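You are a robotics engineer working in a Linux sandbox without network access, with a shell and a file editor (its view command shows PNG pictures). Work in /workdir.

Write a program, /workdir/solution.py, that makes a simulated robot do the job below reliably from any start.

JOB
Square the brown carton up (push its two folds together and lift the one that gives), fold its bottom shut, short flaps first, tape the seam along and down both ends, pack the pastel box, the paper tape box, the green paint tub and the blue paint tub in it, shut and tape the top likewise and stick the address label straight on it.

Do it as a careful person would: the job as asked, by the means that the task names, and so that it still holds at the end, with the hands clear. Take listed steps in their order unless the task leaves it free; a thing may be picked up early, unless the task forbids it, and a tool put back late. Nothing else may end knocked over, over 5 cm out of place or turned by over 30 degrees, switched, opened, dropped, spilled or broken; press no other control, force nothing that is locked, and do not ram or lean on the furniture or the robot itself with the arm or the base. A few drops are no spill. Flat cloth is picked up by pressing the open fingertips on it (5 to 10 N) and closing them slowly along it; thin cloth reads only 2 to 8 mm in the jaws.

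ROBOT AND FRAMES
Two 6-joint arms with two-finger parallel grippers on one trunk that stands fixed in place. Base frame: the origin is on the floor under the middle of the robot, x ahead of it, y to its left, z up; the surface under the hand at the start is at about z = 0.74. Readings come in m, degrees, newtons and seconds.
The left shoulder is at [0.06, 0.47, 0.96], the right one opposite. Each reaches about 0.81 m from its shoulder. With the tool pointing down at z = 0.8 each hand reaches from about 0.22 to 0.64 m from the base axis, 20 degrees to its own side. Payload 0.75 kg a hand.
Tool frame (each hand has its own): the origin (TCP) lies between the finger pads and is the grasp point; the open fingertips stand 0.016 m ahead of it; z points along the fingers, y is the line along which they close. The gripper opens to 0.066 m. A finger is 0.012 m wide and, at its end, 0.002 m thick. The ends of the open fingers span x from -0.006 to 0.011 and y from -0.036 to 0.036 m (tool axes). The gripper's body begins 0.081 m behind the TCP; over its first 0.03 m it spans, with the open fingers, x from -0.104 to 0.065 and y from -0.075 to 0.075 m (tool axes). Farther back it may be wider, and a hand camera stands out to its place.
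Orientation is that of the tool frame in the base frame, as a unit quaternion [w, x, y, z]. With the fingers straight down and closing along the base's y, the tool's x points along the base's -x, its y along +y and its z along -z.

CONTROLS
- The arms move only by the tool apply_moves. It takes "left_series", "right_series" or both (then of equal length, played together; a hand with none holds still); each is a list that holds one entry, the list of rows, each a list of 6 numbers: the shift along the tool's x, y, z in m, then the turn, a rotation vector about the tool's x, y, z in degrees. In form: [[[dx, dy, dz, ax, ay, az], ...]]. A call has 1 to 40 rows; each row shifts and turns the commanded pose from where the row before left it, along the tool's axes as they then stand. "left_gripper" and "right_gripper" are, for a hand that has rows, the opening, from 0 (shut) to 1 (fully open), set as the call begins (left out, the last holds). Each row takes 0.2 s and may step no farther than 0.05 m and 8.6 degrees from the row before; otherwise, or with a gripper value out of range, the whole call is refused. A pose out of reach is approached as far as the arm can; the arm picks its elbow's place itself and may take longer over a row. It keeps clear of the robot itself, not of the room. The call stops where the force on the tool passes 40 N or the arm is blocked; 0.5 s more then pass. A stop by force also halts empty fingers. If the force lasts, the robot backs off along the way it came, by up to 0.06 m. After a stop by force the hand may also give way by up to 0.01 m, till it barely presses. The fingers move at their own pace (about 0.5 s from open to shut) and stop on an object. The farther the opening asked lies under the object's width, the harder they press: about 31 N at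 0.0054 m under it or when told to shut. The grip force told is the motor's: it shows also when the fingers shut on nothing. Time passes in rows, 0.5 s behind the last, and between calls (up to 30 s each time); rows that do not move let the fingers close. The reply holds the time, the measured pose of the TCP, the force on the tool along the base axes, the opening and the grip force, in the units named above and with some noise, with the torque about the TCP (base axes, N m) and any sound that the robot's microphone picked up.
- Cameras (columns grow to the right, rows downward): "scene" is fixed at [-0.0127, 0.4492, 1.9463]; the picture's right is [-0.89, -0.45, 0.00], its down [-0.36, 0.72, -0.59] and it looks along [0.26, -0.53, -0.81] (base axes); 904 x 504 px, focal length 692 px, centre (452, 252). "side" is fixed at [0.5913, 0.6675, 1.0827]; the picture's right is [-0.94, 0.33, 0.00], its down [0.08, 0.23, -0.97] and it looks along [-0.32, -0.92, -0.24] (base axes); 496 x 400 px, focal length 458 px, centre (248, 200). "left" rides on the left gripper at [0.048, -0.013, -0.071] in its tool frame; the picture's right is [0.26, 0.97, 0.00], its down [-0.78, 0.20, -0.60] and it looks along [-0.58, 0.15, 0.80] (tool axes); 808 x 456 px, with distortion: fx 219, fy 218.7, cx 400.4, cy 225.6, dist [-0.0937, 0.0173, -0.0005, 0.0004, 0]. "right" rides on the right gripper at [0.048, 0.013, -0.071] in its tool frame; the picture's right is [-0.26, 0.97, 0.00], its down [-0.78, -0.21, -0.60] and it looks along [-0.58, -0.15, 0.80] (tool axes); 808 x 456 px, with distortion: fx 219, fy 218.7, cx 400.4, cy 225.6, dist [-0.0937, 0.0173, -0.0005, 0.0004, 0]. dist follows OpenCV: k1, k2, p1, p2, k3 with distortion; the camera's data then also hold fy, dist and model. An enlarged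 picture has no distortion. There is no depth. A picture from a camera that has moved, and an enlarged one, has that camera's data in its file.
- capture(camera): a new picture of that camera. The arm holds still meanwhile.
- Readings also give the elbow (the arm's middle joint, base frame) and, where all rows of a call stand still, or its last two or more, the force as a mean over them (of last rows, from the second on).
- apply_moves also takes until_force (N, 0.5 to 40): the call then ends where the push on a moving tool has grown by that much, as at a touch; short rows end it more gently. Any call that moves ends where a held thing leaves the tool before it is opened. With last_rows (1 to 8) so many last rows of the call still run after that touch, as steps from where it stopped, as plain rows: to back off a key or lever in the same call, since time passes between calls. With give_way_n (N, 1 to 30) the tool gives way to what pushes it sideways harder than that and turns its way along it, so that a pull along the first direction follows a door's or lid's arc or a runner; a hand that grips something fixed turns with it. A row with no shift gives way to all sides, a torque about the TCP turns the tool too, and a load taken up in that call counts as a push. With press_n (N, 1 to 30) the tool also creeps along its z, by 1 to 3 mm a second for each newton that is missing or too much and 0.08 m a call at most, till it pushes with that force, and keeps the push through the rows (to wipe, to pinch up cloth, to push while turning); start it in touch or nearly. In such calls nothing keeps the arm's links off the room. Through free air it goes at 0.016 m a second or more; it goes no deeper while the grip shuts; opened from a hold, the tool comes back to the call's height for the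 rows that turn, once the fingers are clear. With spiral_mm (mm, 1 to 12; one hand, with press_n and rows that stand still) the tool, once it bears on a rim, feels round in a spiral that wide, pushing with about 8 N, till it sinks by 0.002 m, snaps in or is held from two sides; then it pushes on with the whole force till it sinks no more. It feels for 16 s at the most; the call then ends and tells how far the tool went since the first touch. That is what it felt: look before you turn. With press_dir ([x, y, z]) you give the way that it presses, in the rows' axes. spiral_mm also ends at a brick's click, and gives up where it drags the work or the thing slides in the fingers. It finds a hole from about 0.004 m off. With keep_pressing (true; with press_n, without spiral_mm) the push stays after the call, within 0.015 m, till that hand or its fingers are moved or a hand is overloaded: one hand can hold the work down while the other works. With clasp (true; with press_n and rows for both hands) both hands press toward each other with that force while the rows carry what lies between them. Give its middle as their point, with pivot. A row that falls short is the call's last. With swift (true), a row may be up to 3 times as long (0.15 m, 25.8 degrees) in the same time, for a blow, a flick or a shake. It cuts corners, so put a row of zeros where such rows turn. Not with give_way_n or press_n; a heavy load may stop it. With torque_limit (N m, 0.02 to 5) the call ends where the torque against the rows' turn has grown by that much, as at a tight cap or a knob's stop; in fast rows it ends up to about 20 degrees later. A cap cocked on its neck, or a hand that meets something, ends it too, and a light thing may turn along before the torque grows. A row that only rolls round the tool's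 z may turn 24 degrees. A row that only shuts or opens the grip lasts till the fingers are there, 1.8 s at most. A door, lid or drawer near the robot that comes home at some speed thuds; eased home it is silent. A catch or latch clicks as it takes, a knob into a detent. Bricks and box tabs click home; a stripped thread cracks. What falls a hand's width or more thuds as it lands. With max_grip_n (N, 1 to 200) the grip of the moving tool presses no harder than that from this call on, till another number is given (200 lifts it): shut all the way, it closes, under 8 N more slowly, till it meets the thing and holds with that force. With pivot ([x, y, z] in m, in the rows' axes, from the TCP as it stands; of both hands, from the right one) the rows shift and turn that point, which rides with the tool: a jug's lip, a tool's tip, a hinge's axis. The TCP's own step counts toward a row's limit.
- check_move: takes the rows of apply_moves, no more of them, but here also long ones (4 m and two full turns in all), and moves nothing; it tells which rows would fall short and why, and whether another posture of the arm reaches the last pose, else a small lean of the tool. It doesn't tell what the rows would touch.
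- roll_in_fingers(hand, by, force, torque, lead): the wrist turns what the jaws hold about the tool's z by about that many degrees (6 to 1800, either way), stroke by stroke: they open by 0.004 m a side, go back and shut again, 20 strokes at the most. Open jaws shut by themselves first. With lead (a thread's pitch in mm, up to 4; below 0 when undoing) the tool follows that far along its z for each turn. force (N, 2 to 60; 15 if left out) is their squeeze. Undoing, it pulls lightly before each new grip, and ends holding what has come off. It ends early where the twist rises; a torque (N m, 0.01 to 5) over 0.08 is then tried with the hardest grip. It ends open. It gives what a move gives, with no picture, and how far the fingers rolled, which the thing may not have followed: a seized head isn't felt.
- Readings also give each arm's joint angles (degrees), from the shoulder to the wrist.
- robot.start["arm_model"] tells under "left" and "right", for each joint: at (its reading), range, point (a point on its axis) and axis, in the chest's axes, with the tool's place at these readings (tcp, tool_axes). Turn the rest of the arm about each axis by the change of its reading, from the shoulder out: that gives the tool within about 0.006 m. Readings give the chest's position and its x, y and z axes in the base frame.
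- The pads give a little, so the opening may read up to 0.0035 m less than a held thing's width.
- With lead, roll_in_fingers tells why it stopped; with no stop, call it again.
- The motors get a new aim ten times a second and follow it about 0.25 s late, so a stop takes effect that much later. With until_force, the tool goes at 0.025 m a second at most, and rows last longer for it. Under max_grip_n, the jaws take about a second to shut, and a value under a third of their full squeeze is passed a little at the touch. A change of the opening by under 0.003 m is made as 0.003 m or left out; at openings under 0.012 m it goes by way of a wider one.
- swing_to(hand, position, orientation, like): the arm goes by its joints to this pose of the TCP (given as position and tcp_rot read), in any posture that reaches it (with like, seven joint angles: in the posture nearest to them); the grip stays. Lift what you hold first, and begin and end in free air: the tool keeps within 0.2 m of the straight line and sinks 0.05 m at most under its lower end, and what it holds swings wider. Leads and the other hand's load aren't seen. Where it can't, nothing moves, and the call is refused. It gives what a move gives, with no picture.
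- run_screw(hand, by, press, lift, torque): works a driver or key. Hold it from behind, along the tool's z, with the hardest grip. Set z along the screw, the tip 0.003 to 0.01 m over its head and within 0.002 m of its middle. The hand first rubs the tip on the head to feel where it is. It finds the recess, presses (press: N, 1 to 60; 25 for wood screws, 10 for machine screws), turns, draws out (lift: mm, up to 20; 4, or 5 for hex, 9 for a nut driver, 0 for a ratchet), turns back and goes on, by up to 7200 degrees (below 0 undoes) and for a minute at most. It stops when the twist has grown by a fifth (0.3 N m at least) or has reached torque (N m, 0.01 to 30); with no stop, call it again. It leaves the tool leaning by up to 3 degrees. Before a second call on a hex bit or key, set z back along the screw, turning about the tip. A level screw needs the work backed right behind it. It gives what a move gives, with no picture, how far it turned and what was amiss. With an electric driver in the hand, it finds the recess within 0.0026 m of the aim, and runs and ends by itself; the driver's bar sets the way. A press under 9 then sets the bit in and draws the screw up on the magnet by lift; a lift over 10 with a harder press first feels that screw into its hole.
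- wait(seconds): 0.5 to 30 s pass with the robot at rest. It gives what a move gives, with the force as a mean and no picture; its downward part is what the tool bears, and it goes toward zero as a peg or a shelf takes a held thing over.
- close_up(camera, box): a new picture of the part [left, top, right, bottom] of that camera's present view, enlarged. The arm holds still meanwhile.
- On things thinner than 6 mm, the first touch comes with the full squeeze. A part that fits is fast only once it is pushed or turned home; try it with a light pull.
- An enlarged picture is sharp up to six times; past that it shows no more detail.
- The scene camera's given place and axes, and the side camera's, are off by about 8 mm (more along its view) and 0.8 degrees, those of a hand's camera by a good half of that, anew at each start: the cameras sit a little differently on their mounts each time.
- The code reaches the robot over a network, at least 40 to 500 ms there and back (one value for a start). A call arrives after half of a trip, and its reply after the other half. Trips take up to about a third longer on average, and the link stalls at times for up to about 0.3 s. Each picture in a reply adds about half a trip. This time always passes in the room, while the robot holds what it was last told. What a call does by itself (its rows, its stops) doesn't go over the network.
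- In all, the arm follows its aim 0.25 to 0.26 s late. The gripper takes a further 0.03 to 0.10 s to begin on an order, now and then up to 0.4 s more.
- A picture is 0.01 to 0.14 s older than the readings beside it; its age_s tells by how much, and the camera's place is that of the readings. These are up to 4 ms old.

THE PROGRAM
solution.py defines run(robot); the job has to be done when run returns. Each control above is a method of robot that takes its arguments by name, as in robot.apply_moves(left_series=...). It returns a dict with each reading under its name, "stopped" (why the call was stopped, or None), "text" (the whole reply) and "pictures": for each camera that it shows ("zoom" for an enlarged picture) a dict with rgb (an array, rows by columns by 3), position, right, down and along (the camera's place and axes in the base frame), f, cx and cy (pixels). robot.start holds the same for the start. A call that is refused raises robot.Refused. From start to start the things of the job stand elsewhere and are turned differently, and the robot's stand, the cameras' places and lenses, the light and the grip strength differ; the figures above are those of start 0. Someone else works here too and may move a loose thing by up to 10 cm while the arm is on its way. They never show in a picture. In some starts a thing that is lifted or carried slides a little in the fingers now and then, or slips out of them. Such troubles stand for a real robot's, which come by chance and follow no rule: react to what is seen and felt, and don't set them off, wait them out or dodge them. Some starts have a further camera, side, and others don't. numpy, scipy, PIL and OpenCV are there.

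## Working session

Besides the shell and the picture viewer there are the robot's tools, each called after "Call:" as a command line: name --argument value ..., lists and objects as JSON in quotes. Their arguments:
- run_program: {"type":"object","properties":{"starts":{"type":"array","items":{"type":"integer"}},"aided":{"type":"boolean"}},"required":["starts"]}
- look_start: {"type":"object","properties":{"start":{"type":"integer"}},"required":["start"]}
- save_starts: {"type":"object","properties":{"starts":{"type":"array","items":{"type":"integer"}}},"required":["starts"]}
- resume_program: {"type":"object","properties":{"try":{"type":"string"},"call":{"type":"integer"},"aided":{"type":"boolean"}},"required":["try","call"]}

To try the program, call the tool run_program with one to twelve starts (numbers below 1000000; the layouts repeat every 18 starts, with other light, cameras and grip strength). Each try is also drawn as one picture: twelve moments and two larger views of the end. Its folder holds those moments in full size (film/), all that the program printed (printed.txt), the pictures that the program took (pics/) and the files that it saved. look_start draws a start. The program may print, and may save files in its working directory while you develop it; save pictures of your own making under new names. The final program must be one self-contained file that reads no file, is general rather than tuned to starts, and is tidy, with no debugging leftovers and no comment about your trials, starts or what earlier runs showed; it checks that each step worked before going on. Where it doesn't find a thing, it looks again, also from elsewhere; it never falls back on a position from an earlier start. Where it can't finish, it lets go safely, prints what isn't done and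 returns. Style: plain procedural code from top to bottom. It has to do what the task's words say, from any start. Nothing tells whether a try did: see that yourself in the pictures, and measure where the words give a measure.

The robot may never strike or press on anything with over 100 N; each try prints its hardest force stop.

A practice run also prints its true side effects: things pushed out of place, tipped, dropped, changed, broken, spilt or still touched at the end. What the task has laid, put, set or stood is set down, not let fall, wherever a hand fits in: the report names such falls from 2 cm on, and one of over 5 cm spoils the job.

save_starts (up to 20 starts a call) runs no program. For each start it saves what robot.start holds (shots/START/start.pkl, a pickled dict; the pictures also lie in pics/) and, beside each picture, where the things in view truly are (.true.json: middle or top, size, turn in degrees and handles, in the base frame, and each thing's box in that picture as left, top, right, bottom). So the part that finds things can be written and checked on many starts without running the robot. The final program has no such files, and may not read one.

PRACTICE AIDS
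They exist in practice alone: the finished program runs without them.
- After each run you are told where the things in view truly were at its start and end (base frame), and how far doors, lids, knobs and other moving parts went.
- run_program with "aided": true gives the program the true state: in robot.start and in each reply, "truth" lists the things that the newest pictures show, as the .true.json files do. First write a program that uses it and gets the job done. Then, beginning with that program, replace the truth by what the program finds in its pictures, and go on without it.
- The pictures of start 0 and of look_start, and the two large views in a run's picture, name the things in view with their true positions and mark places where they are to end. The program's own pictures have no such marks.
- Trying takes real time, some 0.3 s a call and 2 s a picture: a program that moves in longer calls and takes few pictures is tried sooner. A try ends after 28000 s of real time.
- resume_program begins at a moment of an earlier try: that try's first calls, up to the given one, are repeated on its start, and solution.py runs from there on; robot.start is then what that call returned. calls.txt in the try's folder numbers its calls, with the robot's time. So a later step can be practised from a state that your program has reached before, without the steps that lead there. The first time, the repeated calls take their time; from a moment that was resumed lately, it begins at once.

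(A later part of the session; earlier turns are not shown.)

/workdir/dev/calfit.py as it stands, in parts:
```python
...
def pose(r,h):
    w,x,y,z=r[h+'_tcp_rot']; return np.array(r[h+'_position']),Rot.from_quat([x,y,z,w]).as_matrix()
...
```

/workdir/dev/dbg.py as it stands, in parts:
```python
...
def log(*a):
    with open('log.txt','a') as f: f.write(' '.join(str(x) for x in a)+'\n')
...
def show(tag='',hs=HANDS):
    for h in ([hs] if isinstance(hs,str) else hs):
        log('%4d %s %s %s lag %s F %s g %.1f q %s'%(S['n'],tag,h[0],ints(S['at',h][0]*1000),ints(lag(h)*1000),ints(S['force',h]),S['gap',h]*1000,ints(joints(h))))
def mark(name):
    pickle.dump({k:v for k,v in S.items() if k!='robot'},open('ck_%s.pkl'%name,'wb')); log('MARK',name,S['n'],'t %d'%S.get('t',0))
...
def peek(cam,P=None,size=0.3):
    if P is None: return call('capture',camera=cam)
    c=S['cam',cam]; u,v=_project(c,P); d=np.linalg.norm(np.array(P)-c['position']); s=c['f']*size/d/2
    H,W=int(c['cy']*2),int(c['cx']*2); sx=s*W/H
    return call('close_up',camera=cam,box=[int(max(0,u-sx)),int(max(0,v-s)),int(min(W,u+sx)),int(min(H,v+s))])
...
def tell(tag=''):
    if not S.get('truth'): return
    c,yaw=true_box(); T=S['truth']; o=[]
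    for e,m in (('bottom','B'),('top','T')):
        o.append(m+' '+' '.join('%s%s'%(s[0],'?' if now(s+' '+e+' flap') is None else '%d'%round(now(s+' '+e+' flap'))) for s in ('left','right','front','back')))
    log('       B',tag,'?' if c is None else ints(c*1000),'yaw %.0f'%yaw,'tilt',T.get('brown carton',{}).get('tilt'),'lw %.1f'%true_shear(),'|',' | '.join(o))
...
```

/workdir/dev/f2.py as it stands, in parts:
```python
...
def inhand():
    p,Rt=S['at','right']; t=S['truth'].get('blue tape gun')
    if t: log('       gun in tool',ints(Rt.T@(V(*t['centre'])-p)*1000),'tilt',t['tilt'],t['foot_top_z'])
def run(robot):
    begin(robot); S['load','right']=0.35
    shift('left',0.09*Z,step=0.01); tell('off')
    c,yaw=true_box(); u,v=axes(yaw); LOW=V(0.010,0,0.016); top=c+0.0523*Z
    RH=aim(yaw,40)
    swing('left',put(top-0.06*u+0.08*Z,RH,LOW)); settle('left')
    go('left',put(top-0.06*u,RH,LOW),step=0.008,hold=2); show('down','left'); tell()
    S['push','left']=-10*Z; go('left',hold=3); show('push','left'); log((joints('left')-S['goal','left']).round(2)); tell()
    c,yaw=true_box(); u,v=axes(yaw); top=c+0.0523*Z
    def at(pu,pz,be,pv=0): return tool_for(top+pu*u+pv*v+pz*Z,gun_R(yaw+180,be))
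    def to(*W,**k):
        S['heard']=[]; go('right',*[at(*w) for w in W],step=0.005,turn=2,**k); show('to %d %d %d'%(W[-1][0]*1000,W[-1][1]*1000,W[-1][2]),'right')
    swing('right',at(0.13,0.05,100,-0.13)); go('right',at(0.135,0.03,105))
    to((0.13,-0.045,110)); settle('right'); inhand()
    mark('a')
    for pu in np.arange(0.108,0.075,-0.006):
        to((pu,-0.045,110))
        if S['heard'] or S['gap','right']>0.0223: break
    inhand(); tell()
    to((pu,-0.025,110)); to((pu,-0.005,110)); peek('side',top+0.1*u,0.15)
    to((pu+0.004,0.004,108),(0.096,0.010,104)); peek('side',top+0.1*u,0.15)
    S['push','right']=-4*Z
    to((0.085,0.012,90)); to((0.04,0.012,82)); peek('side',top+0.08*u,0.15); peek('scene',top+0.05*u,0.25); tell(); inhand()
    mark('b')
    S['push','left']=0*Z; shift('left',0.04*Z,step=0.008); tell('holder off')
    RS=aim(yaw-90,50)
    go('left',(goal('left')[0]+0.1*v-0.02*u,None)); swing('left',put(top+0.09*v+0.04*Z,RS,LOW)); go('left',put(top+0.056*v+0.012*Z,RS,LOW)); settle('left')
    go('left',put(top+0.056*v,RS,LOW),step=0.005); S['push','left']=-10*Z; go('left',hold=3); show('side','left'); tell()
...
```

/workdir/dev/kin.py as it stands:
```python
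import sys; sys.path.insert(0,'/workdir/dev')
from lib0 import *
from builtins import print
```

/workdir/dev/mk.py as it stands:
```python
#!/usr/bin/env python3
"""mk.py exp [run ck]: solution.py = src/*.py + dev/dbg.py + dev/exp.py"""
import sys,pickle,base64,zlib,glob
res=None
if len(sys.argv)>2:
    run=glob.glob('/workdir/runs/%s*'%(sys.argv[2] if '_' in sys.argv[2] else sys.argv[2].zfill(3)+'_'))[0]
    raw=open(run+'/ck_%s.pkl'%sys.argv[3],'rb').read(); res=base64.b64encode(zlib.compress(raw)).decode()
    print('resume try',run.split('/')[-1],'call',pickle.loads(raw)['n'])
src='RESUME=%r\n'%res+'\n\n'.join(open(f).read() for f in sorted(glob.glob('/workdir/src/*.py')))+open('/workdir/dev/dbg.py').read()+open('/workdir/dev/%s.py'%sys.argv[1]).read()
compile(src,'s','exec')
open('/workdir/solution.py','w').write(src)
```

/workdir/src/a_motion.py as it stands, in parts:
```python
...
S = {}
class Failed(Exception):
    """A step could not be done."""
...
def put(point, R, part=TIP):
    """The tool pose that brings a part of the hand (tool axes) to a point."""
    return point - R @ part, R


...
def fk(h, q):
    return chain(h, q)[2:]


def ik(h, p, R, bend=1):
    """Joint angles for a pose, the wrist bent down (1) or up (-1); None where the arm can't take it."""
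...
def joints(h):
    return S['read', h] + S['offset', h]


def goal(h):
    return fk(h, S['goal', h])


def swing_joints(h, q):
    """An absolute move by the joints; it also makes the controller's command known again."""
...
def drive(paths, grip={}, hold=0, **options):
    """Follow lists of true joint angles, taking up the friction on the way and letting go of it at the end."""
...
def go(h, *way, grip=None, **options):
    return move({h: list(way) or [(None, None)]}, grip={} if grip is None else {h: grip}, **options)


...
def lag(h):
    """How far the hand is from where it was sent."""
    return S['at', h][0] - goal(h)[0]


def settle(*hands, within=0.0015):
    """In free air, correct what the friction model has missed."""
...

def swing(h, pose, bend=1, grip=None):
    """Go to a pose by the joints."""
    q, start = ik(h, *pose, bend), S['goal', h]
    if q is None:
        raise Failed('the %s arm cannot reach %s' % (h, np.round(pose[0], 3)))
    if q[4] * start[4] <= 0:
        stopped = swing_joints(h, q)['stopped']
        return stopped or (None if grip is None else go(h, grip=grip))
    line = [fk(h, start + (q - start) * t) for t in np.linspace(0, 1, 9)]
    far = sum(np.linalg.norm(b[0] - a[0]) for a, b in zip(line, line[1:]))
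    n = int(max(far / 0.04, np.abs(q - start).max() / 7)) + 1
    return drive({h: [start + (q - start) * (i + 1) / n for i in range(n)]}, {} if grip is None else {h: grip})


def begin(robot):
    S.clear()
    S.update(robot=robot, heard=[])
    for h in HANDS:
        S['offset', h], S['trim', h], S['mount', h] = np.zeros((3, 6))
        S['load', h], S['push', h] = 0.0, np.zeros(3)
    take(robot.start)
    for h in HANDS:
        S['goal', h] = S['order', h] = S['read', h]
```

```bash
cd /workdir; ls runs | tail -5; cat runs/052*/log.txt; tail -30 runs/050*/log.txt; cat dev/m.py dev/last.sh dev/tools.py dev/kin1.py
```

```text
048_start7
049_start7
050_start7
051_start7
052_start7
       B off 330,-106,861 yaw -18 tilt 90 lw 87.2 | B l101 r99 f51 b49 | T l0 r? f? b?
 184 down l 271,-85,935 lag 1,1,3 F 1,-4,3 g 66.1 q 80,38,66,-41,62,77
       B  330,-54,861 yaw -29 tilt 90 lw 87.2 | B l101 r99 f87 b49 | T l? r? f3 b?
 185 push l 270,-84,932 lag 0,2,0 F 2,-2,6 g 65.7 q 80,38,66,-40,62,77
[-0.05 -0.11  0.04  0.46  0.22 -0.43]
       B  328,-54,861 yaw -30 tilt 90 lw 87.2 | B l101 r99 f90 b49 | T l? r? f2 b?
 188 to 130 -45 110 r 533,-163,1043 lag 0,1,-3 F -2,1,-6 g 21.7 q 20,26,67,41,69,-42
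       gun in tool 44,-15,41 tilt 91 [0.817, 1.149]
MARK a 191 t 480
 192 >> apply_moves  heard: rip
 192 to 108 -45 110 r 516,-156,1045 lag 3,-4,0 F 15,4,0 g 21.7 q 22,23,72,41,66,-42
       gun in tool 45,-15,40 tilt 91 [0.818, 1.15]
       B  328,-53,861 yaw -29 tilt 90 lw 87.2 | B l101 r99 f91 b49 | T l? r? f2 b?
 193 to 108 -25 110 r 516,-156,1064 lag 2,-3,-1 F 16,5,2 g 21.7 q 22,23,68,40,69,-40
 194 to 108 -5 110 r 516,-156,1082 lag 2,-4,-4 F 12,3,-1 g 21.7 q 22,23,65,39,72,-37
 196 to 96 10 104 r 486,-139,1111 lag 0,-2,1 F -1,-2,-6 g 21.7 q 27,17,68,33,68,-33
 198 to 85 12 90 r 441,-116,1124 lag 5,-7,-3 F 4,-2,-3 g 21.7 q 38,8,77,15,59,-27
 199 to 40 12 82 r 386,-84,1128 lag 14,-12,-2 F 10,1,0 g 22.8 q 51,3,82,-3,54,-14
       B  316,-50,861 yaw -27 tilt 90 lw 92.7 | B l101 r100 f91 b49 | T l? r? f6 b?
       gun in tool 44,-22,39 tilt 91 [0.909, 1.24]
MARK b 201 t 497
 202 >> apply_moves  heard: snap
       B holder off 284,14,861 yaw -3 tilt 90 lw 87.2 | B l101 r99 f54 b49 | T l? r? f0 b?
 209 side l 358,0,935 lag 0,0,3 F 4,-3,11 g 66.1 q 42,36,76,55,68,-99
       B  322,76,862 yaw 11 tilt 90 lw 89.8 | B l101 r99 f69 b48 | T l? r? f2 b?
 210 to 0 12 76 r 315,-42,1122 lag -3,0,-8 F 1,0,-4 g 21.7 q 64,3,84,-16,56,4
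 211 to -50 12 66 r 241,0,1116 lag -4,-1,-8 F 0,4,-2 g 21.7 q 80,7,81,-34,63,20
 212 to -95 12 50 r 158,46,1097 lag -1,-3,-6 F -2,11,4 g 21.7 q 96,20,71,-52,77,27
       gun in tool 50,-18,39 tilt 85 [0.903, 1.221]
       B  322,76,861 yaw 10 tilt 90 lw 89.8 | B l101 r99 f69 b48 | T l? r? f2 b?
MARK c 213 t 530
 214 to -115 0 30 r 106,81,1044 lag 11,-6,-2 F -3,10,1 g 21.7 q 105,38,60,-67,89,26
 216 to -113 -30 25 r 101,85,1010 lag 14,-6,9 F 0,-1,1 g 22.4 q 106,42,61,-72,90,29
 217 to -113 -70 25 r 99,85,957 lag 13,-6,-4 F -5,16,-6 g 22.0 q 106,46,64,-70,88,37
       B  322,77,861 yaw 10 tilt 90 lw 89.9 | B l101 r99 f69 b48 | T l? r? f1 b?
MARK d 218 t 541
 219 to -113 -70 35 r 119,73,986 lag 13,-7,-2 F 3,-9,-7 g 22.0 q 103,37,71,-65,82,40
 220 to -113 -70 42 r 135,63,1004 lag 13,-7,-1 F 1,-5,-7 g 22.0 q 100,31,75,-61,77,41
 221 to -113 -70 48 r 146,56,1016 lag 8,-6,-1 F -1,-1,-6 g 22.0 q 98,26,78,-57,72,41
 222 to -113 -70 54 r 164,45,1026 lag 10,-7,-2 F -2,-2,-5 g 22.0 q 95,21,82,-53,68,40
 223 to -113 -70 60 r 182,36,1034 lag 10,-6,-2 F 0,-4,-6 g 21.7 q 91,17,85,-48,63,39
       B  322,77,861 yaw 10 tilt 90 lw 89.9 | B l101 r99 f69 b48 | T l? r? f1 b?
 225 to -150 -60 50 r 109,75,1029 lag -3,-2,-1 F -2,1,-4 g 21.7 q 102,29,70,-54,76,38
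MARK e 227 t 557
       B pinched 356,-108,861 yaw -12 tilt 90 lw 87.2 | B l101 r99 f-1 b0 | T l0 r? f0 b?
 151 turned r 300,-165,951 lag 0,0,0 F -4,-3,0 g 2.3 q 52,8,100,0,71,-103
       B  330,-102,861 yaw -25 tilt 90 lw 87.2 | B l101 r99 f-1 b0 | T l0 r? f0 b?
       B free 330,-102,861 yaw -25 tilt 90 lw 87.2 | B l101 r99 f-1 b0 | T l0 r? f0 b?
 156 swung l 371,43,1040 lag 0,0,0 F -6,3,-4 g 66.1 q 34,25,81,68,75,-101
 156 swung r 310,-254,1022 lag 0,-1,0 F -2,0,-2 g 0.0 q 20,-27,140,62,40,-85
 157 near l 348,-1,980 lag -1,1,0 F -8,4,-3 g 66.1 q 40,30,84,71,67,-107
 157 near r 331,-208,981 lag 0,-1,-1 F 0,0,-2 g 0.0 q 29,-14,138,78,29,-99
 161 settled l 350,-2,982 lag 1,0,2 F 6,-4,-1 g 66.1 q 40,31,83,72,67,-107
 161 settled r 331,-208,981 lag 0,-1,0 F 0,1,0 g 0.0 q 29,-14,138,78,29,-99
       B fold 30 330,-104,861 yaw -19 tilt 90 lw 87.2 | B l101 r99 f25 b21 | T l? r? f0 b1
       B fold 60 330,-106,861 yaw -18 tilt 90 lw 87.2 | B l101 r99 f52 b42 | T l? r? f2 b-1
       B fold 90 329,-108,861 yaw -18 tilt 90 lw 87.3 | B l101 r99 f79 b68 | T l? r? f3 b-2
       B fold 95 329,-107,861 yaw -18 tilt 90 lw 87.3 | B l101 r99 f86 b78 | T l? r? f3 b-2
 165 folded l 328,-57,936 lag 4,0,11 F -5,7,3 g 66.1 q 46,38,80,77,60,-111
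 165 folded r 357,-150,932 lag 1,4,4 F 3,2,1 g 0.0 q 37,3,132,106,24,-125
 166 waited l 328,-57,937 lag 4,-1,12 F -3,5,4 g 66.1 q 46,38,80,77,60,-111
 166 waited r 357,-151,932 lag 1,3,4 F 2,1,1 g 0.0 q 37,3,133,106,24,-125
       B  329,-107,861 yaw -18 tilt 90 lw 87.3 | B l101 r99 f87 b77 | T l? r? f3 b-2
       B crossed 328,-110,861 yaw -17 tilt 90 lw 87.2 | B l101 r99 f87 b85 | T l? r0 f5 b?
 167 crossed l 303,-105,932 lag 2,0,8 F -4,5,3 g 66.1 q 52,43,72,76,56,-105
 167 crossed r 357,-151,931 lag 1,3,4 F 3,0,0 g 0.0 q 37,3,133,106,24,-125
       B one hand 328,-109,861 yaw -18 tilt 90 lw 87.2 | B l101 r99 f87 b85 | T l0 r? f4 b?
MARK a 171 t 425
 173 pre r 376,-514,811 lag 1,0,0 F 1,-1,-3 g 49.8 q -9,9,134,4,28,163
 174 at r 381,-510,765 lag -2,2,-2 F 2,1,-2 g 49.8 q -8,18,134,7,19,161
       T blue tape gun 438,-491,769 yaw 3.0 tilt 0 [0.74, 0.798]
 176 lifted r 380,-513,967 lag -3,0,0 F 0,0,-3 g 21.7 q -9,-10,120,2,61,166
       T blue tape gun 431,-493,933 yaw 4.0 tilt 40 [0.813, 1.054]
MARK b 178 t 443
#!/usr/bin/env python3
"""m.py out cols scale file... : montage"""
import sys
from PIL import Image, ImageDraw
out,cols,sc=sys.argv[1],int(sys.argv[2]),float(sys.argv[3])
fs=sys.argv[4:]
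ims=[]
for f in fs:
    crop=None
    if '@' in f:
        f,c=f.split('@'); crop=[int(v) for v in c.split(',')]
    im=Image.open(f).convert('RGB')
    if crop: im=im.crop(crop)
    im=im.resize((int(im.width*sc),int(im.height*sc)),Image.LANCZOS)
    d=ImageDraw.Draw(im); t=f.split('/')[-1][:-4]; d.rectangle([0,0,6*len(t)+4,11],fill='black'); d.text((2,0),t,fill='yellow')
    ims.append(im)
w=max(i.width for i in ims);h=max(i.height for i in ims)
rows=(len(ims)+cols-1)//cols
M=Image.new('RGB',(w*cols,h*rows))
for k,i in enumerate(ims): M.paste(i,((k%cols)*w,(k//cols)*h))
M.save(out); print(M.size)
#!/bin/bash
ls -d /workdir/runs/* | sort -V | tail -${1:-1} | head -1
import sys; sys.path.insert(0,'/workdir/dev')
from kin import *
from PIL import Image
def load(f):
    d=json.load(open(f[:-4]+'.json')); d={k:(np.array(v) if isinstance(v,list) else v) for k,v in d.items()}
    d['rgb']=np.array(Image.open(f).convert('RGB')); return d
def rectify(pic,o,ax,ay,w,h,res=0.0005,grid=0.01):
    """image centred at o, ax to the right, ay up"""
    W,H=int(w/res),int(h/res)
    u,v=np.meshgrid((np.arange(W)-W/2)*res,-(np.arange(H)-H/2)*res)
    P=o+u.reshape(-1,1)*ax+v.reshape(-1,1)*ay
    m=project(pic,P).reshape(H,W,2).astype(np.float32)
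    im=cv2.remap(pic['rgb'],m[...,0],m[...,1],cv2.INTER_CUBIC)
    if grid:
        for k in range(-60,61):
            x=int(W/2+k*grid/res); y=int(H/2-k*grid/res)
            L=10 if k%5==0 else 4
            cv2.line(im,(x,0),(x,L),(255,0,0),1); cv2.line(im,(0,y),(L,y),(255,0,0),1)
            if k%5==0:
                ov=im.copy(); cv2.line(ov,(x,0),(x,H),(255,0,0),1); cv2.line(ov,(0,y),(W,y),(255,0,0),1); im=cv2.addWeighted(ov,.35,im,.65,0)
                cv2.putText(im,str(int(k*grid*1000)),(x+2,20),0,.35,(255,0,0)); cv2.putText(im,str(int(k*grid*1000)),(12,y-2),0,.35,(255,0,0))
    return im
import glob
for _f in sorted(glob.glob('/workdir/src/*.py')): exec(compile(open(_f).read(),_f,'exec'))
for _h in HANDS: S['offset',_h],S['trim',_h],S['load',_h],S['mount',_h]=np.zeros(6),np.zeros(6),0.0,np.zeros(6)
for _h in HANDS: S['push',_h]=np.zeros(3)
np.set_printoptions(suppress=True,linewidth=200)
def ints(v): return 'None' if v is None else ','.join('%d'%round(x) for x in v)
```

```bash
cd /workdir; cat dev/vis0.py dev/cal2.py dev/cal3.py; cat dev/e6.py dev/e7.py
```

```text
import sys,pickle,glob; sys.path.insert(0,'/workdir/dev')
from tools import *
import builtins; print=builtins.print
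from scipy.optimize import least_squares
from scipy.ndimage import map_coordinates
HALF=0.0018
def panels(shear,flaps):
    """(corner, side, side, normal) of walls and flaps; x long side, y front to back, z toward the top flaps. flaps: [bottom 4, top 4] front,right,back,left"""
    e=V(*cs(shear),0); C=[-0.1*X-0.07*e,0.1*X-0.07*e,0.1*X+0.07*e,-0.1*X+0.07*e]; out=[]
    for i in range(4):
        a,b=C[i],C[(i+1)%4]; t=(b-a)/np.linalg.norm(b-a); n=np.cross(t,Z); h=0.047 if i%2 else 0.0505
        a=a+HALF*n; b=b+HALF*n
        out.append((a-h*Z,b-a,2*h*Z,n))
        for s,ang in ((-1,flaps[i]),(1,flaps[4+i])):
            co,si=cs(ang)
            out.append((a+0.0025*t+s*h*Z,b-a-0.005*t,0.0703*(s*co*Z-si*n),co*n+s*si*Z))
    return out
def rims(pan,R,p,step=0.012):
    """points along the rims of both faces and their directions"""
    P=[];T=[];K=[]
    for k,(o,a,b,n) in enumerate(pan):
        for s in (-HALF,HALF):
            for q,d in ((o,a),(o+a,b),(o+a+b,-a),(o+b,-b)):
                m=int(round(np.linalg.norm(d)/step)); P.append(q+s*n+d*(np.arange(m)[:,None]+0.5)/m); T.append(np.tile(d/np.linalg.norm(d),(m,1))); K+=[k]*m
    return np.vstack(P)@R.T+p,np.vstack(T)@R.T,np.array(K)
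def tan_of(pic):
    im=cv2.GaussianBlur(pic['rgb'],(0,0),0.7).astype(np.float32)
    tot=im.sum(2); ch=im/(tot[...,None]+1)
    grey=(tot>250)&(tot<740)&(np.abs(ch-1/3).max(2)<0.05)
    w=np.median(im[grey],0); im*=w.mean()/w
    return (im[...,0]-im[...,2])/(im.sum(2)+40),im.mean(2)
def outline(pic,P,T,K):
    uv=project(pic,P); t=project(pic,P+0.001*T)-uv; n=np.c_[t[:,1],-t[:,0]]/(np.linalg.norm(t,axis=1)[:,None]+1e-9)
    d=P-pic['position']; ok=d@pic['along']>0.3*np.linalg.norm(d,axis=1)
    H,W=pic['rgb'].shape[:2]; m=np.zeros((H,W),np.uint8)
    for k in np.unique(K):
        i=(K==k)&ok
        for sl in (slice(0,(K==k).sum()//2),slice((K==k).sum()//2,None)):
            q=uv[K==k][sl][ok[K==k][sl]]
            if len(q)>2: cv2.fillPoly(m,[np.int32(np.clip(q,-3000,3000)*8)],1,shift=3)
    at=lambda q:map_coordinates(m,[q[:,1],q[:,0]],order=0,cval=1)
    a,b=at(uv+2*n),at(uv-2*n); n[a>0]*=-1
    return np.flatnonzero(ok&(a!=b)&(at(uv+5*n)==0)),uv,n,m
def search(tan,lum,uv,n,r):
    s=np.arange(-r-3,r+3.1,0.5); q=uv[:,None]+s[None,:,None]*n[:,None]
    g=lambda im:map_coordinates(im,[q[...,1],q[...,0]],order=1,cval=np.nan)
    t=np.clip(g(tan),0.0,0.2); l=g(lum)
    k=np.r_[np.ones(6),0,-np.ones(6)]/6
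    sc=np.nan_to_num(np.stack([t[:,i:i+13]@k for i in range(len(s)-12)],1))
    sc*=(l[:,12:]>0.55*l[:,:-12])&(l[:,12:]>60)
    i=(sc*(1-0.3*np.abs(s[6:-6])/r)).argmax(1); j=np.arange(len(uv)); i=np.clip(i,1,sc.shape[1]-2)
    a,b,c=sc[j,i-1],sc[j,i],sc[j,i+1]
    off=s[6:-6][i]+0.5*np.clip((a-c)/(2*(a-2*b+c)-1e-9),-.5,.5)
    return off,b>0.06
def moved(pic,x):
    R=Rot.from_rotvec(x[:3]).as_matrix()
    return dict(pic,position=pic['position']+x[3:],right=R@pic['right'],down=R@pic['down'],along=R@pic['along'])
from vis0 import *
out={}
for run in ('020_start7','020_start4'):
    D=pickle.load(open('/workdir/runs/%s/cal.pkl'%run,'rb')); T={}
    for d in D:
        for t in d['truth']: T[t['name']]=t
    g=lambda n:V(*T['brown carton'+n]['centre'])
    u=(g(' back wall')-g(' left wall'))*V(1,1,0); u/=np.linalg.norm(u)
    R=np.c_[u,Z,np.cross(u,Z)]; p=(g('')+g(' back wall'))/2; p[2]=0.746
    print(R[:,2],p)
    P,Tn,K=rims(panels(2,np.zeros(8)),R,p); ims=[]
    fs=[f for f in sorted(glob.glob('/workdir/runs/%s/pics/*.png'%run)) if ('left' in f or 'right' in f) and '000_' not in f]
    for d,f in zip(D,fs):
        pic=load(f); assert np.allclose(pic['position'],d['pic']['position'],atol=1e-3)
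        tan,lum=tan_of(pic); x=np.zeros(6)
        for r in (35,25,12,6,3,3):
            i,uv,n,m=outline(moved(pic,x),P,Tn,K); off,ok=search(tan,lum,uv[i],n[i],r); i=i[ok]; tgt=uv[i]+off[ok,None]*n[i]
            fit=least_squares(lambda x:np.r_[((project(moved(pic,x),P[i])-tgt)*n[i]).sum(1)/(r/6),x[:3]/0.06,x[3:]/0.015],x,loss='cauchy'); x=fit.x
        cov=np.linalg.inv(fit.jac.T@fit.jac)
        d['obs']=(P[i],tgt,n[i]); d['x']=x
        print(f[-13:-4],'n',len(i),'rms %.2f'%(np.median(np.abs(fit.fun[:-6]))*.5*1.48),'rot',np.round(np.degrees(x[:3]),1),'sh',np.round(x[3:]*1000),'sd',np.round(np.degrees(np.sqrt(np.diag(cov)[:3])).max(),1),np.round(np.sqrt(np.diag(cov)[3:]).max()*1000),ints(np.delete(d['r'][d['h']+'_joint angles'],2))) if 0 else 0
        im=pic['rgb'].copy()
        for q in project(moved(pic,x),P[i]): cv2.circle(im,tuple(np.int32(q)),1,(255,0,0),-1)
        ims.append(cv2.resize(im,(404,228)))
    out[run]=D
    if run[-1]=='7': Image.fromarray(np.vstack([np.hstack(ims[k:k+4]) for k in (0,4,24,28)])).save('/workdir/pics/a.png')
pickle.dump(out,open('/workdir/dev/cal2.pkl','wb'))
from vis0 import *
DD=pickle.load(open('/workdir/dev/cal2.pkl','rb'))
def grav(h,q):
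    """gravity torque on each joint (sign of the reading), per unit masses"""
    def U(q):
        p,R,pts=fk(h,q); return 9.81*(0.8*(pts[0][2]+pts[1][2])/2+0.75*(pts[1][2]+pts[2][2])/2+0.75*(pts[2]+0.085*R[:,2]+0.005*R[:,0])[2])
    return np.array([-(U(q+0.01*e)-U(q))/np.radians(0.01) for e in np.eye(6)])
def prep(d):
    h=d['h']; r=d['r']; w,x,y,z=r[h+'_tcp_rot']; p=np.array(r[h+'_position']); R=Rot.from_quat([x,y,z,w]).as_matrix()
    q=ik(h,p,R,np.delete(r[h+'_joint angles'],2)); d['q']=q; d['g']=grav(h,q); d['dq']=q-ik(h,*d['cmd'],q)
    c=d['pic']; d['mount']=(R.T@(c['position']-p),R.T@np.c_[c['right'],c['down'],c['along']])
for run,D in DD.items():
  for h in HANDS:
    E=[d for d in D if d['h']==h and len(d['obs'][0])>100]
    for d in E: prep(d)
    def res(x,full=False):
        out=[]
        for d in E:
            p,R,_=fk(h,d['q']+x[:6]+np.r_[0,x[12:17]]*d['g']+x[17:23]*np.tanh(d['dq']/0.1)+np.r_[0,x[23:28]]*np.tanh(d['g']/0.05))
            m,M=d['mount']; M=R@Rot.from_rotvec(np.radians(x[6:9])).as_matrix()@M
            c=dict(d['pic'],position=p+R@(m+x[9:12]/1000),right=M[:,0],down=M[:,1],along=M[:,2])
            P,t,n=[a[::3] for a in d['obs']]; out.append(((project(c,P)-t)*n).sum(1))
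        if full: return [1.48*np.median(np.abs(o)) for o in out]
        return np.r_[np.concatenate(out),x[:6]/3,x[6:9]/.4,x[9:12]/3,x[12:]/1]
    for name,free in (('off',range(12)),('+compl',range(17)),('+gsign',list(range(17))+list(range(23,28))),('+all',range(28))):
        free=list(free)
        def f(y): x=np.zeros(28); x[free]=y; return res(x)
        y=least_squares(f,np.zeros(len(free)),loss='soft_l1',f_scale=0.5).x; x=np.zeros(28); x[free]=y; r=res(x,True)
        print(run[4:],h[0],name,'rms %.2f max %.1f'%(np.median(r),max(r)),'off',x[:6].round(1),'mnt',x[6:9].round(1),x[9:12].round(0),'c',x[12:17].round(2),*(['dir',x[17:23].round(1)] if name=='+all' else []),*(['gs',x[23:].round(1)] if name in('+all','+gsign') else []))
def pick(h,P,R,Q,RQ):
    swing(h,P+0.14*Z,R,grip=0.066,quiet=True); go(h,P+0.03*Z,quiet=True); go(h,P-0.006*Z,step=0.01,hold=1)
    go(h,grip=0,hold=6,max_grip_n=12); up(h,0.2)
    swing(h,Q+0.05*Z,RQ,quiet=True); go(h,Q-0.008*Z,step=0.01,hold=1); go(h,grip=0.066,hold=3,quiet=True); up(h,0.12)
def run(robot):
    begin(robot)
    pick('left',V(0.305,0.077,0.761),aim(-4),V(0.06,0.2,0.854),aim(-90))
    pick('left',V(0.429,0.042,0.768),aim(-49,15),V(0.06,0.11,0.861),aim(-90,15))
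    swing('left',V(0.3,0.3,1.0),aim(-30,10),quiet=True)
    see('parked'); truth('pastel','blue paint')
    yaw=-66.4; u=rot(Z,yaw)@X; c=V(0.351,-0.136,0.74)
    R0=aim(yaw+90); P=c+0.09*u
    swing('right',P+0.1*Z,R0,grip=0.066,quiet=True); go('right',P+0.04*Z,quiet=True); go('right',P+0.012*Z,step=0.008,hold=1); carton_truth('pressed')
    go('right',V(0.32,-0.13-0.09,0.752),aim(0),step=0.008,turn=2,hold=2); carton_truth('dragged')
    up('right',0.1); see('free')
    mark('a')
    c,yaw=front(); u=rot(Z,yaw)@X; v=np.cross(Z,u); c=c-0.015*v
    Lf=c-0.101*u; Rf=c+0.241*u; T=(0.002,0,0.015); P=Lf-0.008*u
    RR=aim(yaw+180,5,90)
    swing('right',*at_tip(Rf+0.02*u+0.10*Z,RR,T),grip=0,quiet=True,max_grip_n=200)
    go('right',*at_tip(Rf+0.015*u+0.02*Z,RR,T),step=0.02,quiet=True)
    for lam,ro in ((40,-90),(40,-80),(40,-70),(40,-60),(34,-70),(34,-55)):
        RL=aim(yaw,lam,ro)
        swing('left',*at_tip(P+0.04*Z,RL,T),grip=0,quiet=True,max_grip_n=200)
        go('left',*at_tip(P-0.008*Z,RL,T),step=0.008,hold=1)
        for rl,d in ((5,0.03),(12,0.03),(5,0.022),(5,0.014)):
            RR=aim(yaw+180,rl,90)
            def right(th,d,dz=0,**k):
                co,si=cs(th); Q=c+(0.092+0.14*co)*u+0.14*si*Z; e=Q-Lf; e/=np.linalg.norm(e)
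                return at_tip(Q-d*e+dz*Z,RR,T)
            way('right',[right(0,-0.018,0.005),right(0,-0.018,-0.004),right(0,d,-0.004),right(10,d)],step=0.007,hold=1,quiet=True)
            t=S['truth']; print('lam',lam,ro,'rl',rl,d,'F',ints(S['f','right']),'lw',now('left wall'),'tilt',t['brown carton']['tilt'],'yaw',t['brown carton']['yaw'])
            way('right',[right(0,d/2),right(0,-0.018,0.005)],step=0.008,quiet=True)
        go('left',*at_tip(P+0.04*Z,RL,T),quiet=True)
def run(robot):
    begin(robot)
    c,yaw=front(); u=rot(Z,yaw)@X; v=np.cross(Z,u); c=c-0.015*v
    Lf=c-0.101*u; Rf=c+0.241*u; T=(0.002,0,0.015); P=Lf-0.004*u
    go('right',grip=0,max_grip_n=200,quiet=True); go('left',grip=0,max_grip_n=200,quiet=True)
    RL=aim(yaw,42,-65); RR=aim(yaw+180,12,90)
    jump('left',*at_tip(P-0.006*u+0.06*Z,RL,T)); go('left',*at_tip(P-0.006*u+0.01*Z,RL,T),step=0.01)
    r=touch('left',-Z); print(r['text'][-300:])
    jump('right',*at_tip(Rf+0.02*u+0.06*Z,RR,T)); go('right',*at_tip(Rf+0.02*u+0.01*Z,RR,T),step=0.01)
    touch('right',-Z)
    go('right',S['cmd','right'][0]+0.004*Z-0.02*u,step=0.005,hold=1)
    p=S['cmd','right'][0]
    way('right',[(p,None)]*10+[(p+0.03*Z,None)],step=0.005,press_n=22,press_dir=[float(a) for a in RR.T@-u]); carton_truth('opened')
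    c,yaw=front(); u=rot(Z,yaw)@X; c=c-0.015*v
    def right(th,**k):
        co,si=cs(th); go('right',*at_tip(c+(0.103+0.14*co)*u+(0.14*si-0.004)*Z,RR,T),step=0.008,hold=1,**k); carton_truth('R %g'%th)
    for th in (30,45,60,75): right(th)
    go('right',S['cmd','right'][0]+0.08*u,step=0.01,quiet=True); see('rest')
    mark('a')
    c,yaw=front(); u=rot(Z,yaw)@X; Lf=c-0.103*u
    RL=aim(yaw,68)
    way('left',[(S['cmd','left'][0]-0.02*u+0.08*Z,None)],quiet=True)
    jump('left',*at_tip(Lf-0.03*u+0.1*Z,RL,T))
    go('left',*at_tip(Lf-0.005*u+0.03*Z,RL,T),step=0.01,hold=1,grip=0.066)
    RR=aim(yaw+180,30,0)
    jump('right',*at_tip(c+0.21*u+0.11*Z,RR,T))
    for th in (90,100,108,116,124):
        co,si=cs(th)
        go('right',*at_tip(c+(0.104+0.115*co)*u+(0.115*si)*Z,RR,T),step=0.008,hold=1,grip=0.066); carton_truth('over %d'%th)
        go('right',*at_tip(c+0.18*u+0.11*Z,RR,T),step=0.01,quiet=True); carton_truth('rest')
        if now('left wall')>87: break
    call('wait',seconds=10); see('10s')
    mark('b')
```

```bash
cd /workdir; python3 - <<'E'
import re
s=open('src/a_motion.py').read()
old=s[s.index('def swing(h, pose'):s.index('def begin(robot)')]
new='''def swing(h, pose, bend=1, grip=None):
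    """Go to a pose with the hand turning as the joints take it there, and along a straight line if the arm can."""
    q, start = ik(h, *pose, bend), S['goal', h]
    if q is None:
        raise Failed('the %s arm cannot reach %s' % (h, np.round(pose[0], 3)))
    if q[4] * start[4] <= 0:
        stopped = swing_joints(h, q)['stopped']
        return stopped or (None if grip is None else go(h, grip=grip))
    here = goal(h)[0]
    n = int(max(np.linalg.norm(pose[0] - here) / 0.035, np.abs(q - start).max() / 7)) + 1
    path = [start]
    for t in np.arange(1, n + 1) / n:
        plain = start + (q - start) * t
        p, R = fk(h, plain)
        for share in (1, 0.75, 0.5, 0.25, 0):
            step = ik(h, p + share * (here + (pose[0] - here) * t - p), R, bend)
            if step is not None and np.abs(step - path[-1]).max() < 25:
                break
        path.append(plain if step is None else step)
    return drive({h: path[1:]}, {} if grip is None else {h: grip})


'''
open('src/a_motion.py','w').write(s.replace(old,new))
s=open('dev/f2.py').read()
s=s.replace("swing('left',put(top-0.06*u+0.08*Z,RH,LOW)); settle('left')","swing('left',put(top-0.06*u+0.09*Z,RH,LOW)); settle('left'); tell('over')")
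open('dev/f2.py','w').write(s)
E
python3 dev/mk.py f2 50 b
```

```text
resume try 050_start7 call 178
```

Call:
resume_program --try "050_start7" --call 178 --aided true

```text
start 7: the program ran to its end; ended at 558 s after 49 calls; force stops 0; side effects: kit carton is still touched; kit carton right is still touched; kit carton back bottom is still touched; kit gun is still touched; kit paint blue is still touched; kit pastels is still touched; picture: runs/053_start7/film.png
truly, at the start (base frame, m): brown carton middle [0.351, -0.136, 0.742], turned -66.0 degrees; pastel box middle [0.305, 0.077, 0.75], turned -4.0 degrees; brown carton inside top [0.311, -0.154, 0.813], turned -66.0 degrees; paper tape box middle [0.4, 0.196, 0.755], turned -26.0 degrees; green paint tub middle [0.51, -0.047, 0.76], turned -75.0 degrees; blue paint tub middle [0.429, 0.042, 0.76], turned 22.0 degrees; address label middle [0.535, 0.093, 0.815], turned -66.0 degrees; brown carton back wall middle [0.407, -0.264, 0.751], turned to 178.0 degrees (shut 90.0, open 0.0); brown carton back top flap middle [0.486, -0.23, 0.751], turned to 0.0 degrees (shut 90.0, open 0.0); brown carton back bottom flap middle [0.328, -0.299, 0.751], turned to 0.0 degrees (shut 90.0, open 0.0); brown carton front top flap middle [0.431, -0.102, 0.742], turned to 0.0 degrees (shut 90.0, open 0.0); brown carton left wall middle [0.339, -0.108, 0.748], turned to 2.0 degrees (shut 90.0, open 0.0); brown carton front bottom flap middle [0.272, -0.17, 0.742], turned to 0.0 degrees (shut 90.0, open 0.0); brown carton left top flap middle [0.415, -0.076, 0.748], turned to 0.0 degrees (shut 90.0, open 0.0); blue tape gun middle [0.437, -0.494, 0.769], turned 4.0 degrees; brown carton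 left bottom flap middle [0.264, -0.141, 0.748], turned to 0.0 degrees (shut 90.0, open 0.0)
truly, at the end (base frame, m): brown carton middle [0.245, -0.043, 0.861], turned -45.0 degrees; pastel box middle [0.066, 0.208, 0.843], turned -91.0 degrees; brown carton inside top [0.296, 0.007, 0.906], turned -45.0 degrees; paper tape box middle [0.4, 0.196, 0.755], turned -26.0 degrees; green paint tub middle [0.51, -0.047, 0.76], turned -75.0 degrees; blue paint tub middle [0.067, 0.115, 0.853], turned -19.0 degrees; address label middle [0.535, 0.093, 0.815], turned -66.0 degrees; brown carton right bottom flap middle [0.344, -0.041, 0.903], turned to 98.9 degrees (shut 90.0, open 0.0); brown carton right wall middle [0.369, -0.066, 0.861], turned to 89.0 degrees (shut 90.0, open 0.0); brown carton back bottom flap middle [0.324, 0.031, 0.916], turned to 84.0 degrees (shut 90.0, open 0.0); brown carton front bottom flap middle [0.264, -0.025, 0.936], turned to 47.9 degrees (shut 90.0, open 0.0); blue tape gun middle [0.134, -0.056, 0.992], turned -32.0 degrees; brown carton back wall middle [0.349, 0.056, 0.861], turned to 91.0 degrees (shut 90.0, open 0.0); brown carton left bottom flap middle [0.25, 0.054, 0.902], turned to 100.8 degrees (shut 90.0, open 0.0); brown carton right top flap middle [0.369, -0.066, 0.779], turned to 0.0 degrees (shut 90.0, open 0.0); brown carton back top flap middle [0.349, 0.056, 0.775], turned to 0.3 degrees (shut 90.0, open 0.0)
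truly, parts that move: brown carton back wall turns from 90 (shut) to 0 (open) degrees: 178 at the start, 87.6 to 178 on the way, 91 at the end; brown carton back top flap turns from 90 (shut) to 0 (open) degrees: 0 at the start, -0.2 to 2.1 on the way, 0.3 at the end; brown carton back bottom flap turns from 90 (shut) to 0 (open) degrees: 0 at the start, 0 to 90.7 on the way, 84 at the end; brown carton front top flap turns from 90 (shut) to 0 (open) degrees: 0 at the start, 0 to 0 on the way, 0 at the end; brown carton left wall turns from 90 (shut) to 0 (open) degrees: 2 at the start, 2 to 92.4 on the way, 88.3 at the end; brown carton front bottom flap turns from 90 (shut) to 0 (open) degrees: 0 at the start, 0 to 85.2 on the way, 47.9 at the end; brown carton left top flap turns from 90 (shut) to 0 (open) degrees: 0 at the start, 0 to 0 on the way, 0 at the end; brown carton left bottom flap turns from 90 (shut) to 0 (open) degrees: 0 at the start, 0 to 101.1 on the way, 100.8 at the end
```

```bash
cd /workdir; R=$(dev/last.sh); cat $R/log.txt; ls $R/pics | tail -12; python3 dev/m.py pics/a.png 3 0.8 $(ls $R/pics/*zoom*.png | tail -9)
```

```text
       B off 330,-105,861 yaw -18 tilt 90 lw 87.2 | B l101 r99 f51 b49 | T l0 r? f? b?
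       B over 330,-105,861 yaw -18 tilt 90 lw 87.2 | B l101 r99 f51 b49 | T l0 r? f? b?
 181 down l 270,-88,944 lag 0,-2,12 F 0,-9,8 g 65.7 q 80,37,66,-40,61,78
       B  330,-106,861 yaw -18 tilt 90 lw 87.2 | B l101 r99 f73 b74 | T l0 r? f? b?
 182 push l 270,-86,942 lag 0,-1,10 F 2,-4,11 g 65.7 q 80,37,66,-40,61,78
[-0.1  -0.72 -0.27  0.19 -0.01  0.18]
       B  330,-105,861 yaw -18 tilt 90 lw 87.2 | B l101 r99 f76 b77 | T l0 r? f? b?
 185 to 130 -45 110 r 552,-173,1044 lag 0,0,-2 F -4,-1,-7 g 21.7 q 18,37,48,42,84,-47
       gun in tool 43,-16,41 tilt 91 [0.819, 1.151]
MARK a 187 t 475
 188 to 108 -45 110 r 534,-170,1046 lag 3,-4,0 F -4,-2,-8 g 21.7 q 19,32,57,43,80,-50
 189 to 102 -45 110 r 529,-169,1046 lag 4,-6,1 F 6,0,-4 g 21.7 q 19,30,59,42,79,-50
 190 >> apply_moves  heard: rip
 190 to 95 -45 110 r 525,-169,1046 lag 5,-7,0 F -8,-6,-11 g 21.7 q 19,29,62,42,78,-51
       gun in tool 44,-18,41 tilt 92 [0.819, 1.15]
       B  330,-104,861 yaw -18 tilt 90 lw 87.2 | B l101 r99 f81 b81 | T l0 r? f? b?
 191 to 95 -25 110 r 525,-168,1066 lag 5,-6,1 F 4,-2,-4 g 22.0 q 19,30,56,42,82,-48
 192 >> apply_moves  heard: rip
 192 to 95 -5 110 r 525,-168,1085 lag 5,-6,0 F -7,-4,-10 g 22.0 q 19,30,53,41,84,-45
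 194 to 96 10 104 r 505,-159,1108 lag 3,-3,-2 F 8,1,-3 g 22.0 q 22,24,57,38,81,-45
 196 to 85 12 90 r 454,-144,1120 lag 8,-7,-6 F 19,6,7 g 22.0 q 31,10,75,26,66,-46
 197 to 40 12 82 r 389,-125,1124 lag 12,-10,-5 F 13,-1,-3 g 23.9 q 42,-1,88,14,55,-40
       B  319,-112,863 yaw -25 tilt 90 lw 91.2 | B l101 r99 f84 b84 | T l0 r? f? b?
       gun in tool 45,-25,38 tilt 85 [0.906, 1.241]
MARK b 199 t 495
       B holder off 292,-96,861 yaw -22 tilt 90 lw 92.4 | B l101 r99 f51 b49 | T l0 r? f? b?
 209 side l 347,-45,930 lag -2,1,-1 F 5,-5,10 g 66.1 q 48,35,77,56,54,-90
       B  312,-12,861 yaw -41 tilt 90 lw 88.3 | B l101 r99 f50 b91 | T l? r0 f? b?
 210 to 0 12 76 r 324,-99,1123 lag 5,-4,-6 F 7,2,-2 g 21.7 q 55,-7,95,0,51,-22
 211 >> apply_moves  heard: snap
 211 to -50 12 66 r 235,-69,1117 lag -2,-1,-7 F 1,4,-1 g 21.7 q 75,-9,100,-26,52,5
 212 to -95 12 50 r 142,-39,1097 lag -2,-2,-6 F 1,-2,-7 g 21.7 q 98,-2,100,-52,64,29
       gun in tool 55,-17,35 tilt 83 [0.898, 1.221]
       B  297,7,861 yaw -45 tilt 90 lw 89.0 | B l101 r99 f48 b84 | T l? r0 f? b0
MARK c 213 t 530
 214 to -115 0 30 r 79,-18,1039 lag 6,-4,-6 F 0,2,-6 g 21.7 q 111,14,99,-69,79,42
 216 to -113 -30 25 r 76,-15,1000 lag 11,-4,-1 F 2,-2,-6 g 21.7 q 112,20,101,-73,80,47
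 217 to -113 -70 25 r 76,-15,960 lag 11,-4,-1 F -1,2,-7 g 21.7 q 112,24,103,-74,79,54
       B  297,7,861 yaw -45 tilt 90 lw 89.0 | B l101 r99 f48 b84 | T l? r0 f? b0
MARK d 218 t 542
 219 to -113 -70 35 r 97,-22,987 lag 11,-4,-1 F -6,10,-5 g 21.7 q 108,15,106,-70,71,52
 220 to -113 -70 42 r 114,-29,1004 lag 10,-5,-1 F 0,-3,-7 g 21.7 q 105,10,108,-66,66,50
 221 to -113 -70 48 r 131,-34,1016 lag 10,-5,-1 F -1,0,-7 g 21.7 q 101,5,109,-62,61,47
 222 to -113 -70 54 r 148,-40,1027 lag 10,-5,0 F 0,-4,-8 g 21.7 q 97,1,110,-57,55,42
 223 to -113 -70 60 r 167,-44,1036 lag 9,-3,0 F -2,4,-4 g 21.7 q 92,-2,111,-50,50,37
       B  297,7,861 yaw -45 tilt 90 lw 89.0 | B l101 r99 f48 b84 | T l? r0 f? b0
 225 to -150 -60 50 r 91,-21,1030 lag -1,-1,-1 F 3,-7,-8 g 21.7 q 106,6,104,-58,64,45
MARK e 227 t 557
253_zoom.json
253_zoom.png
255_zoom.json
255_zoom.png
258_zoom.json
258_zoom.png
265_zoom.json
265_zoom.png
267_zoom.json
267_zoom.png
268_zoom.json
268_zoom.png
(2169, 1209)
```

View /workdir/pics/a.png

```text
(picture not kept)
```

```bash
cd /workdir
python3 - <<'E'
s=open('dev/f2.py').read()
s=s.replace("S['push','left']=-10*Z; go('left',hold=3); show('push','left'); log((joints('left')-S['goal','left']).round(2)); tell()",
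"""for F in (14,18,22,26):
        S['push','left']=-F*Z; go('left',hold=5); show('push %d'%F,'left'); tell()
        if lag('left')[2]<0.002: break""")
a=s.index("    to((pu,-0.025,110))"); b=s.index("    mark('b')")
s=s[:a]+"""    to((pu,-0.025,110)); to((pu+0.002,-0.005,110)); to((0.106,0.012,108),(0.10,0.024,102),(0.088,0.024,95)); peek('side',top+0.1*u,0.12)
    to((0.088,0.012,92)); peek('side',top+0.1*u,0.12)
    S['push','right']=-4*Z
    to((0.06,0.012,86)); to((0.04,0.012,82)); peek('side',top+0.08*u,0.12); peek('scene',top+0.05*u,0.2); tell(); inhand()
"""+s[b:]
s=s.replace("    mark('b')\n","    mark('b')\n    if S['gap','right']>0.023: return\n")
open('dev/f2.py','w').write(s)
E
python3 dev/mk.py f2 50 b
```

```text
resume try 050_start7 call 178
```

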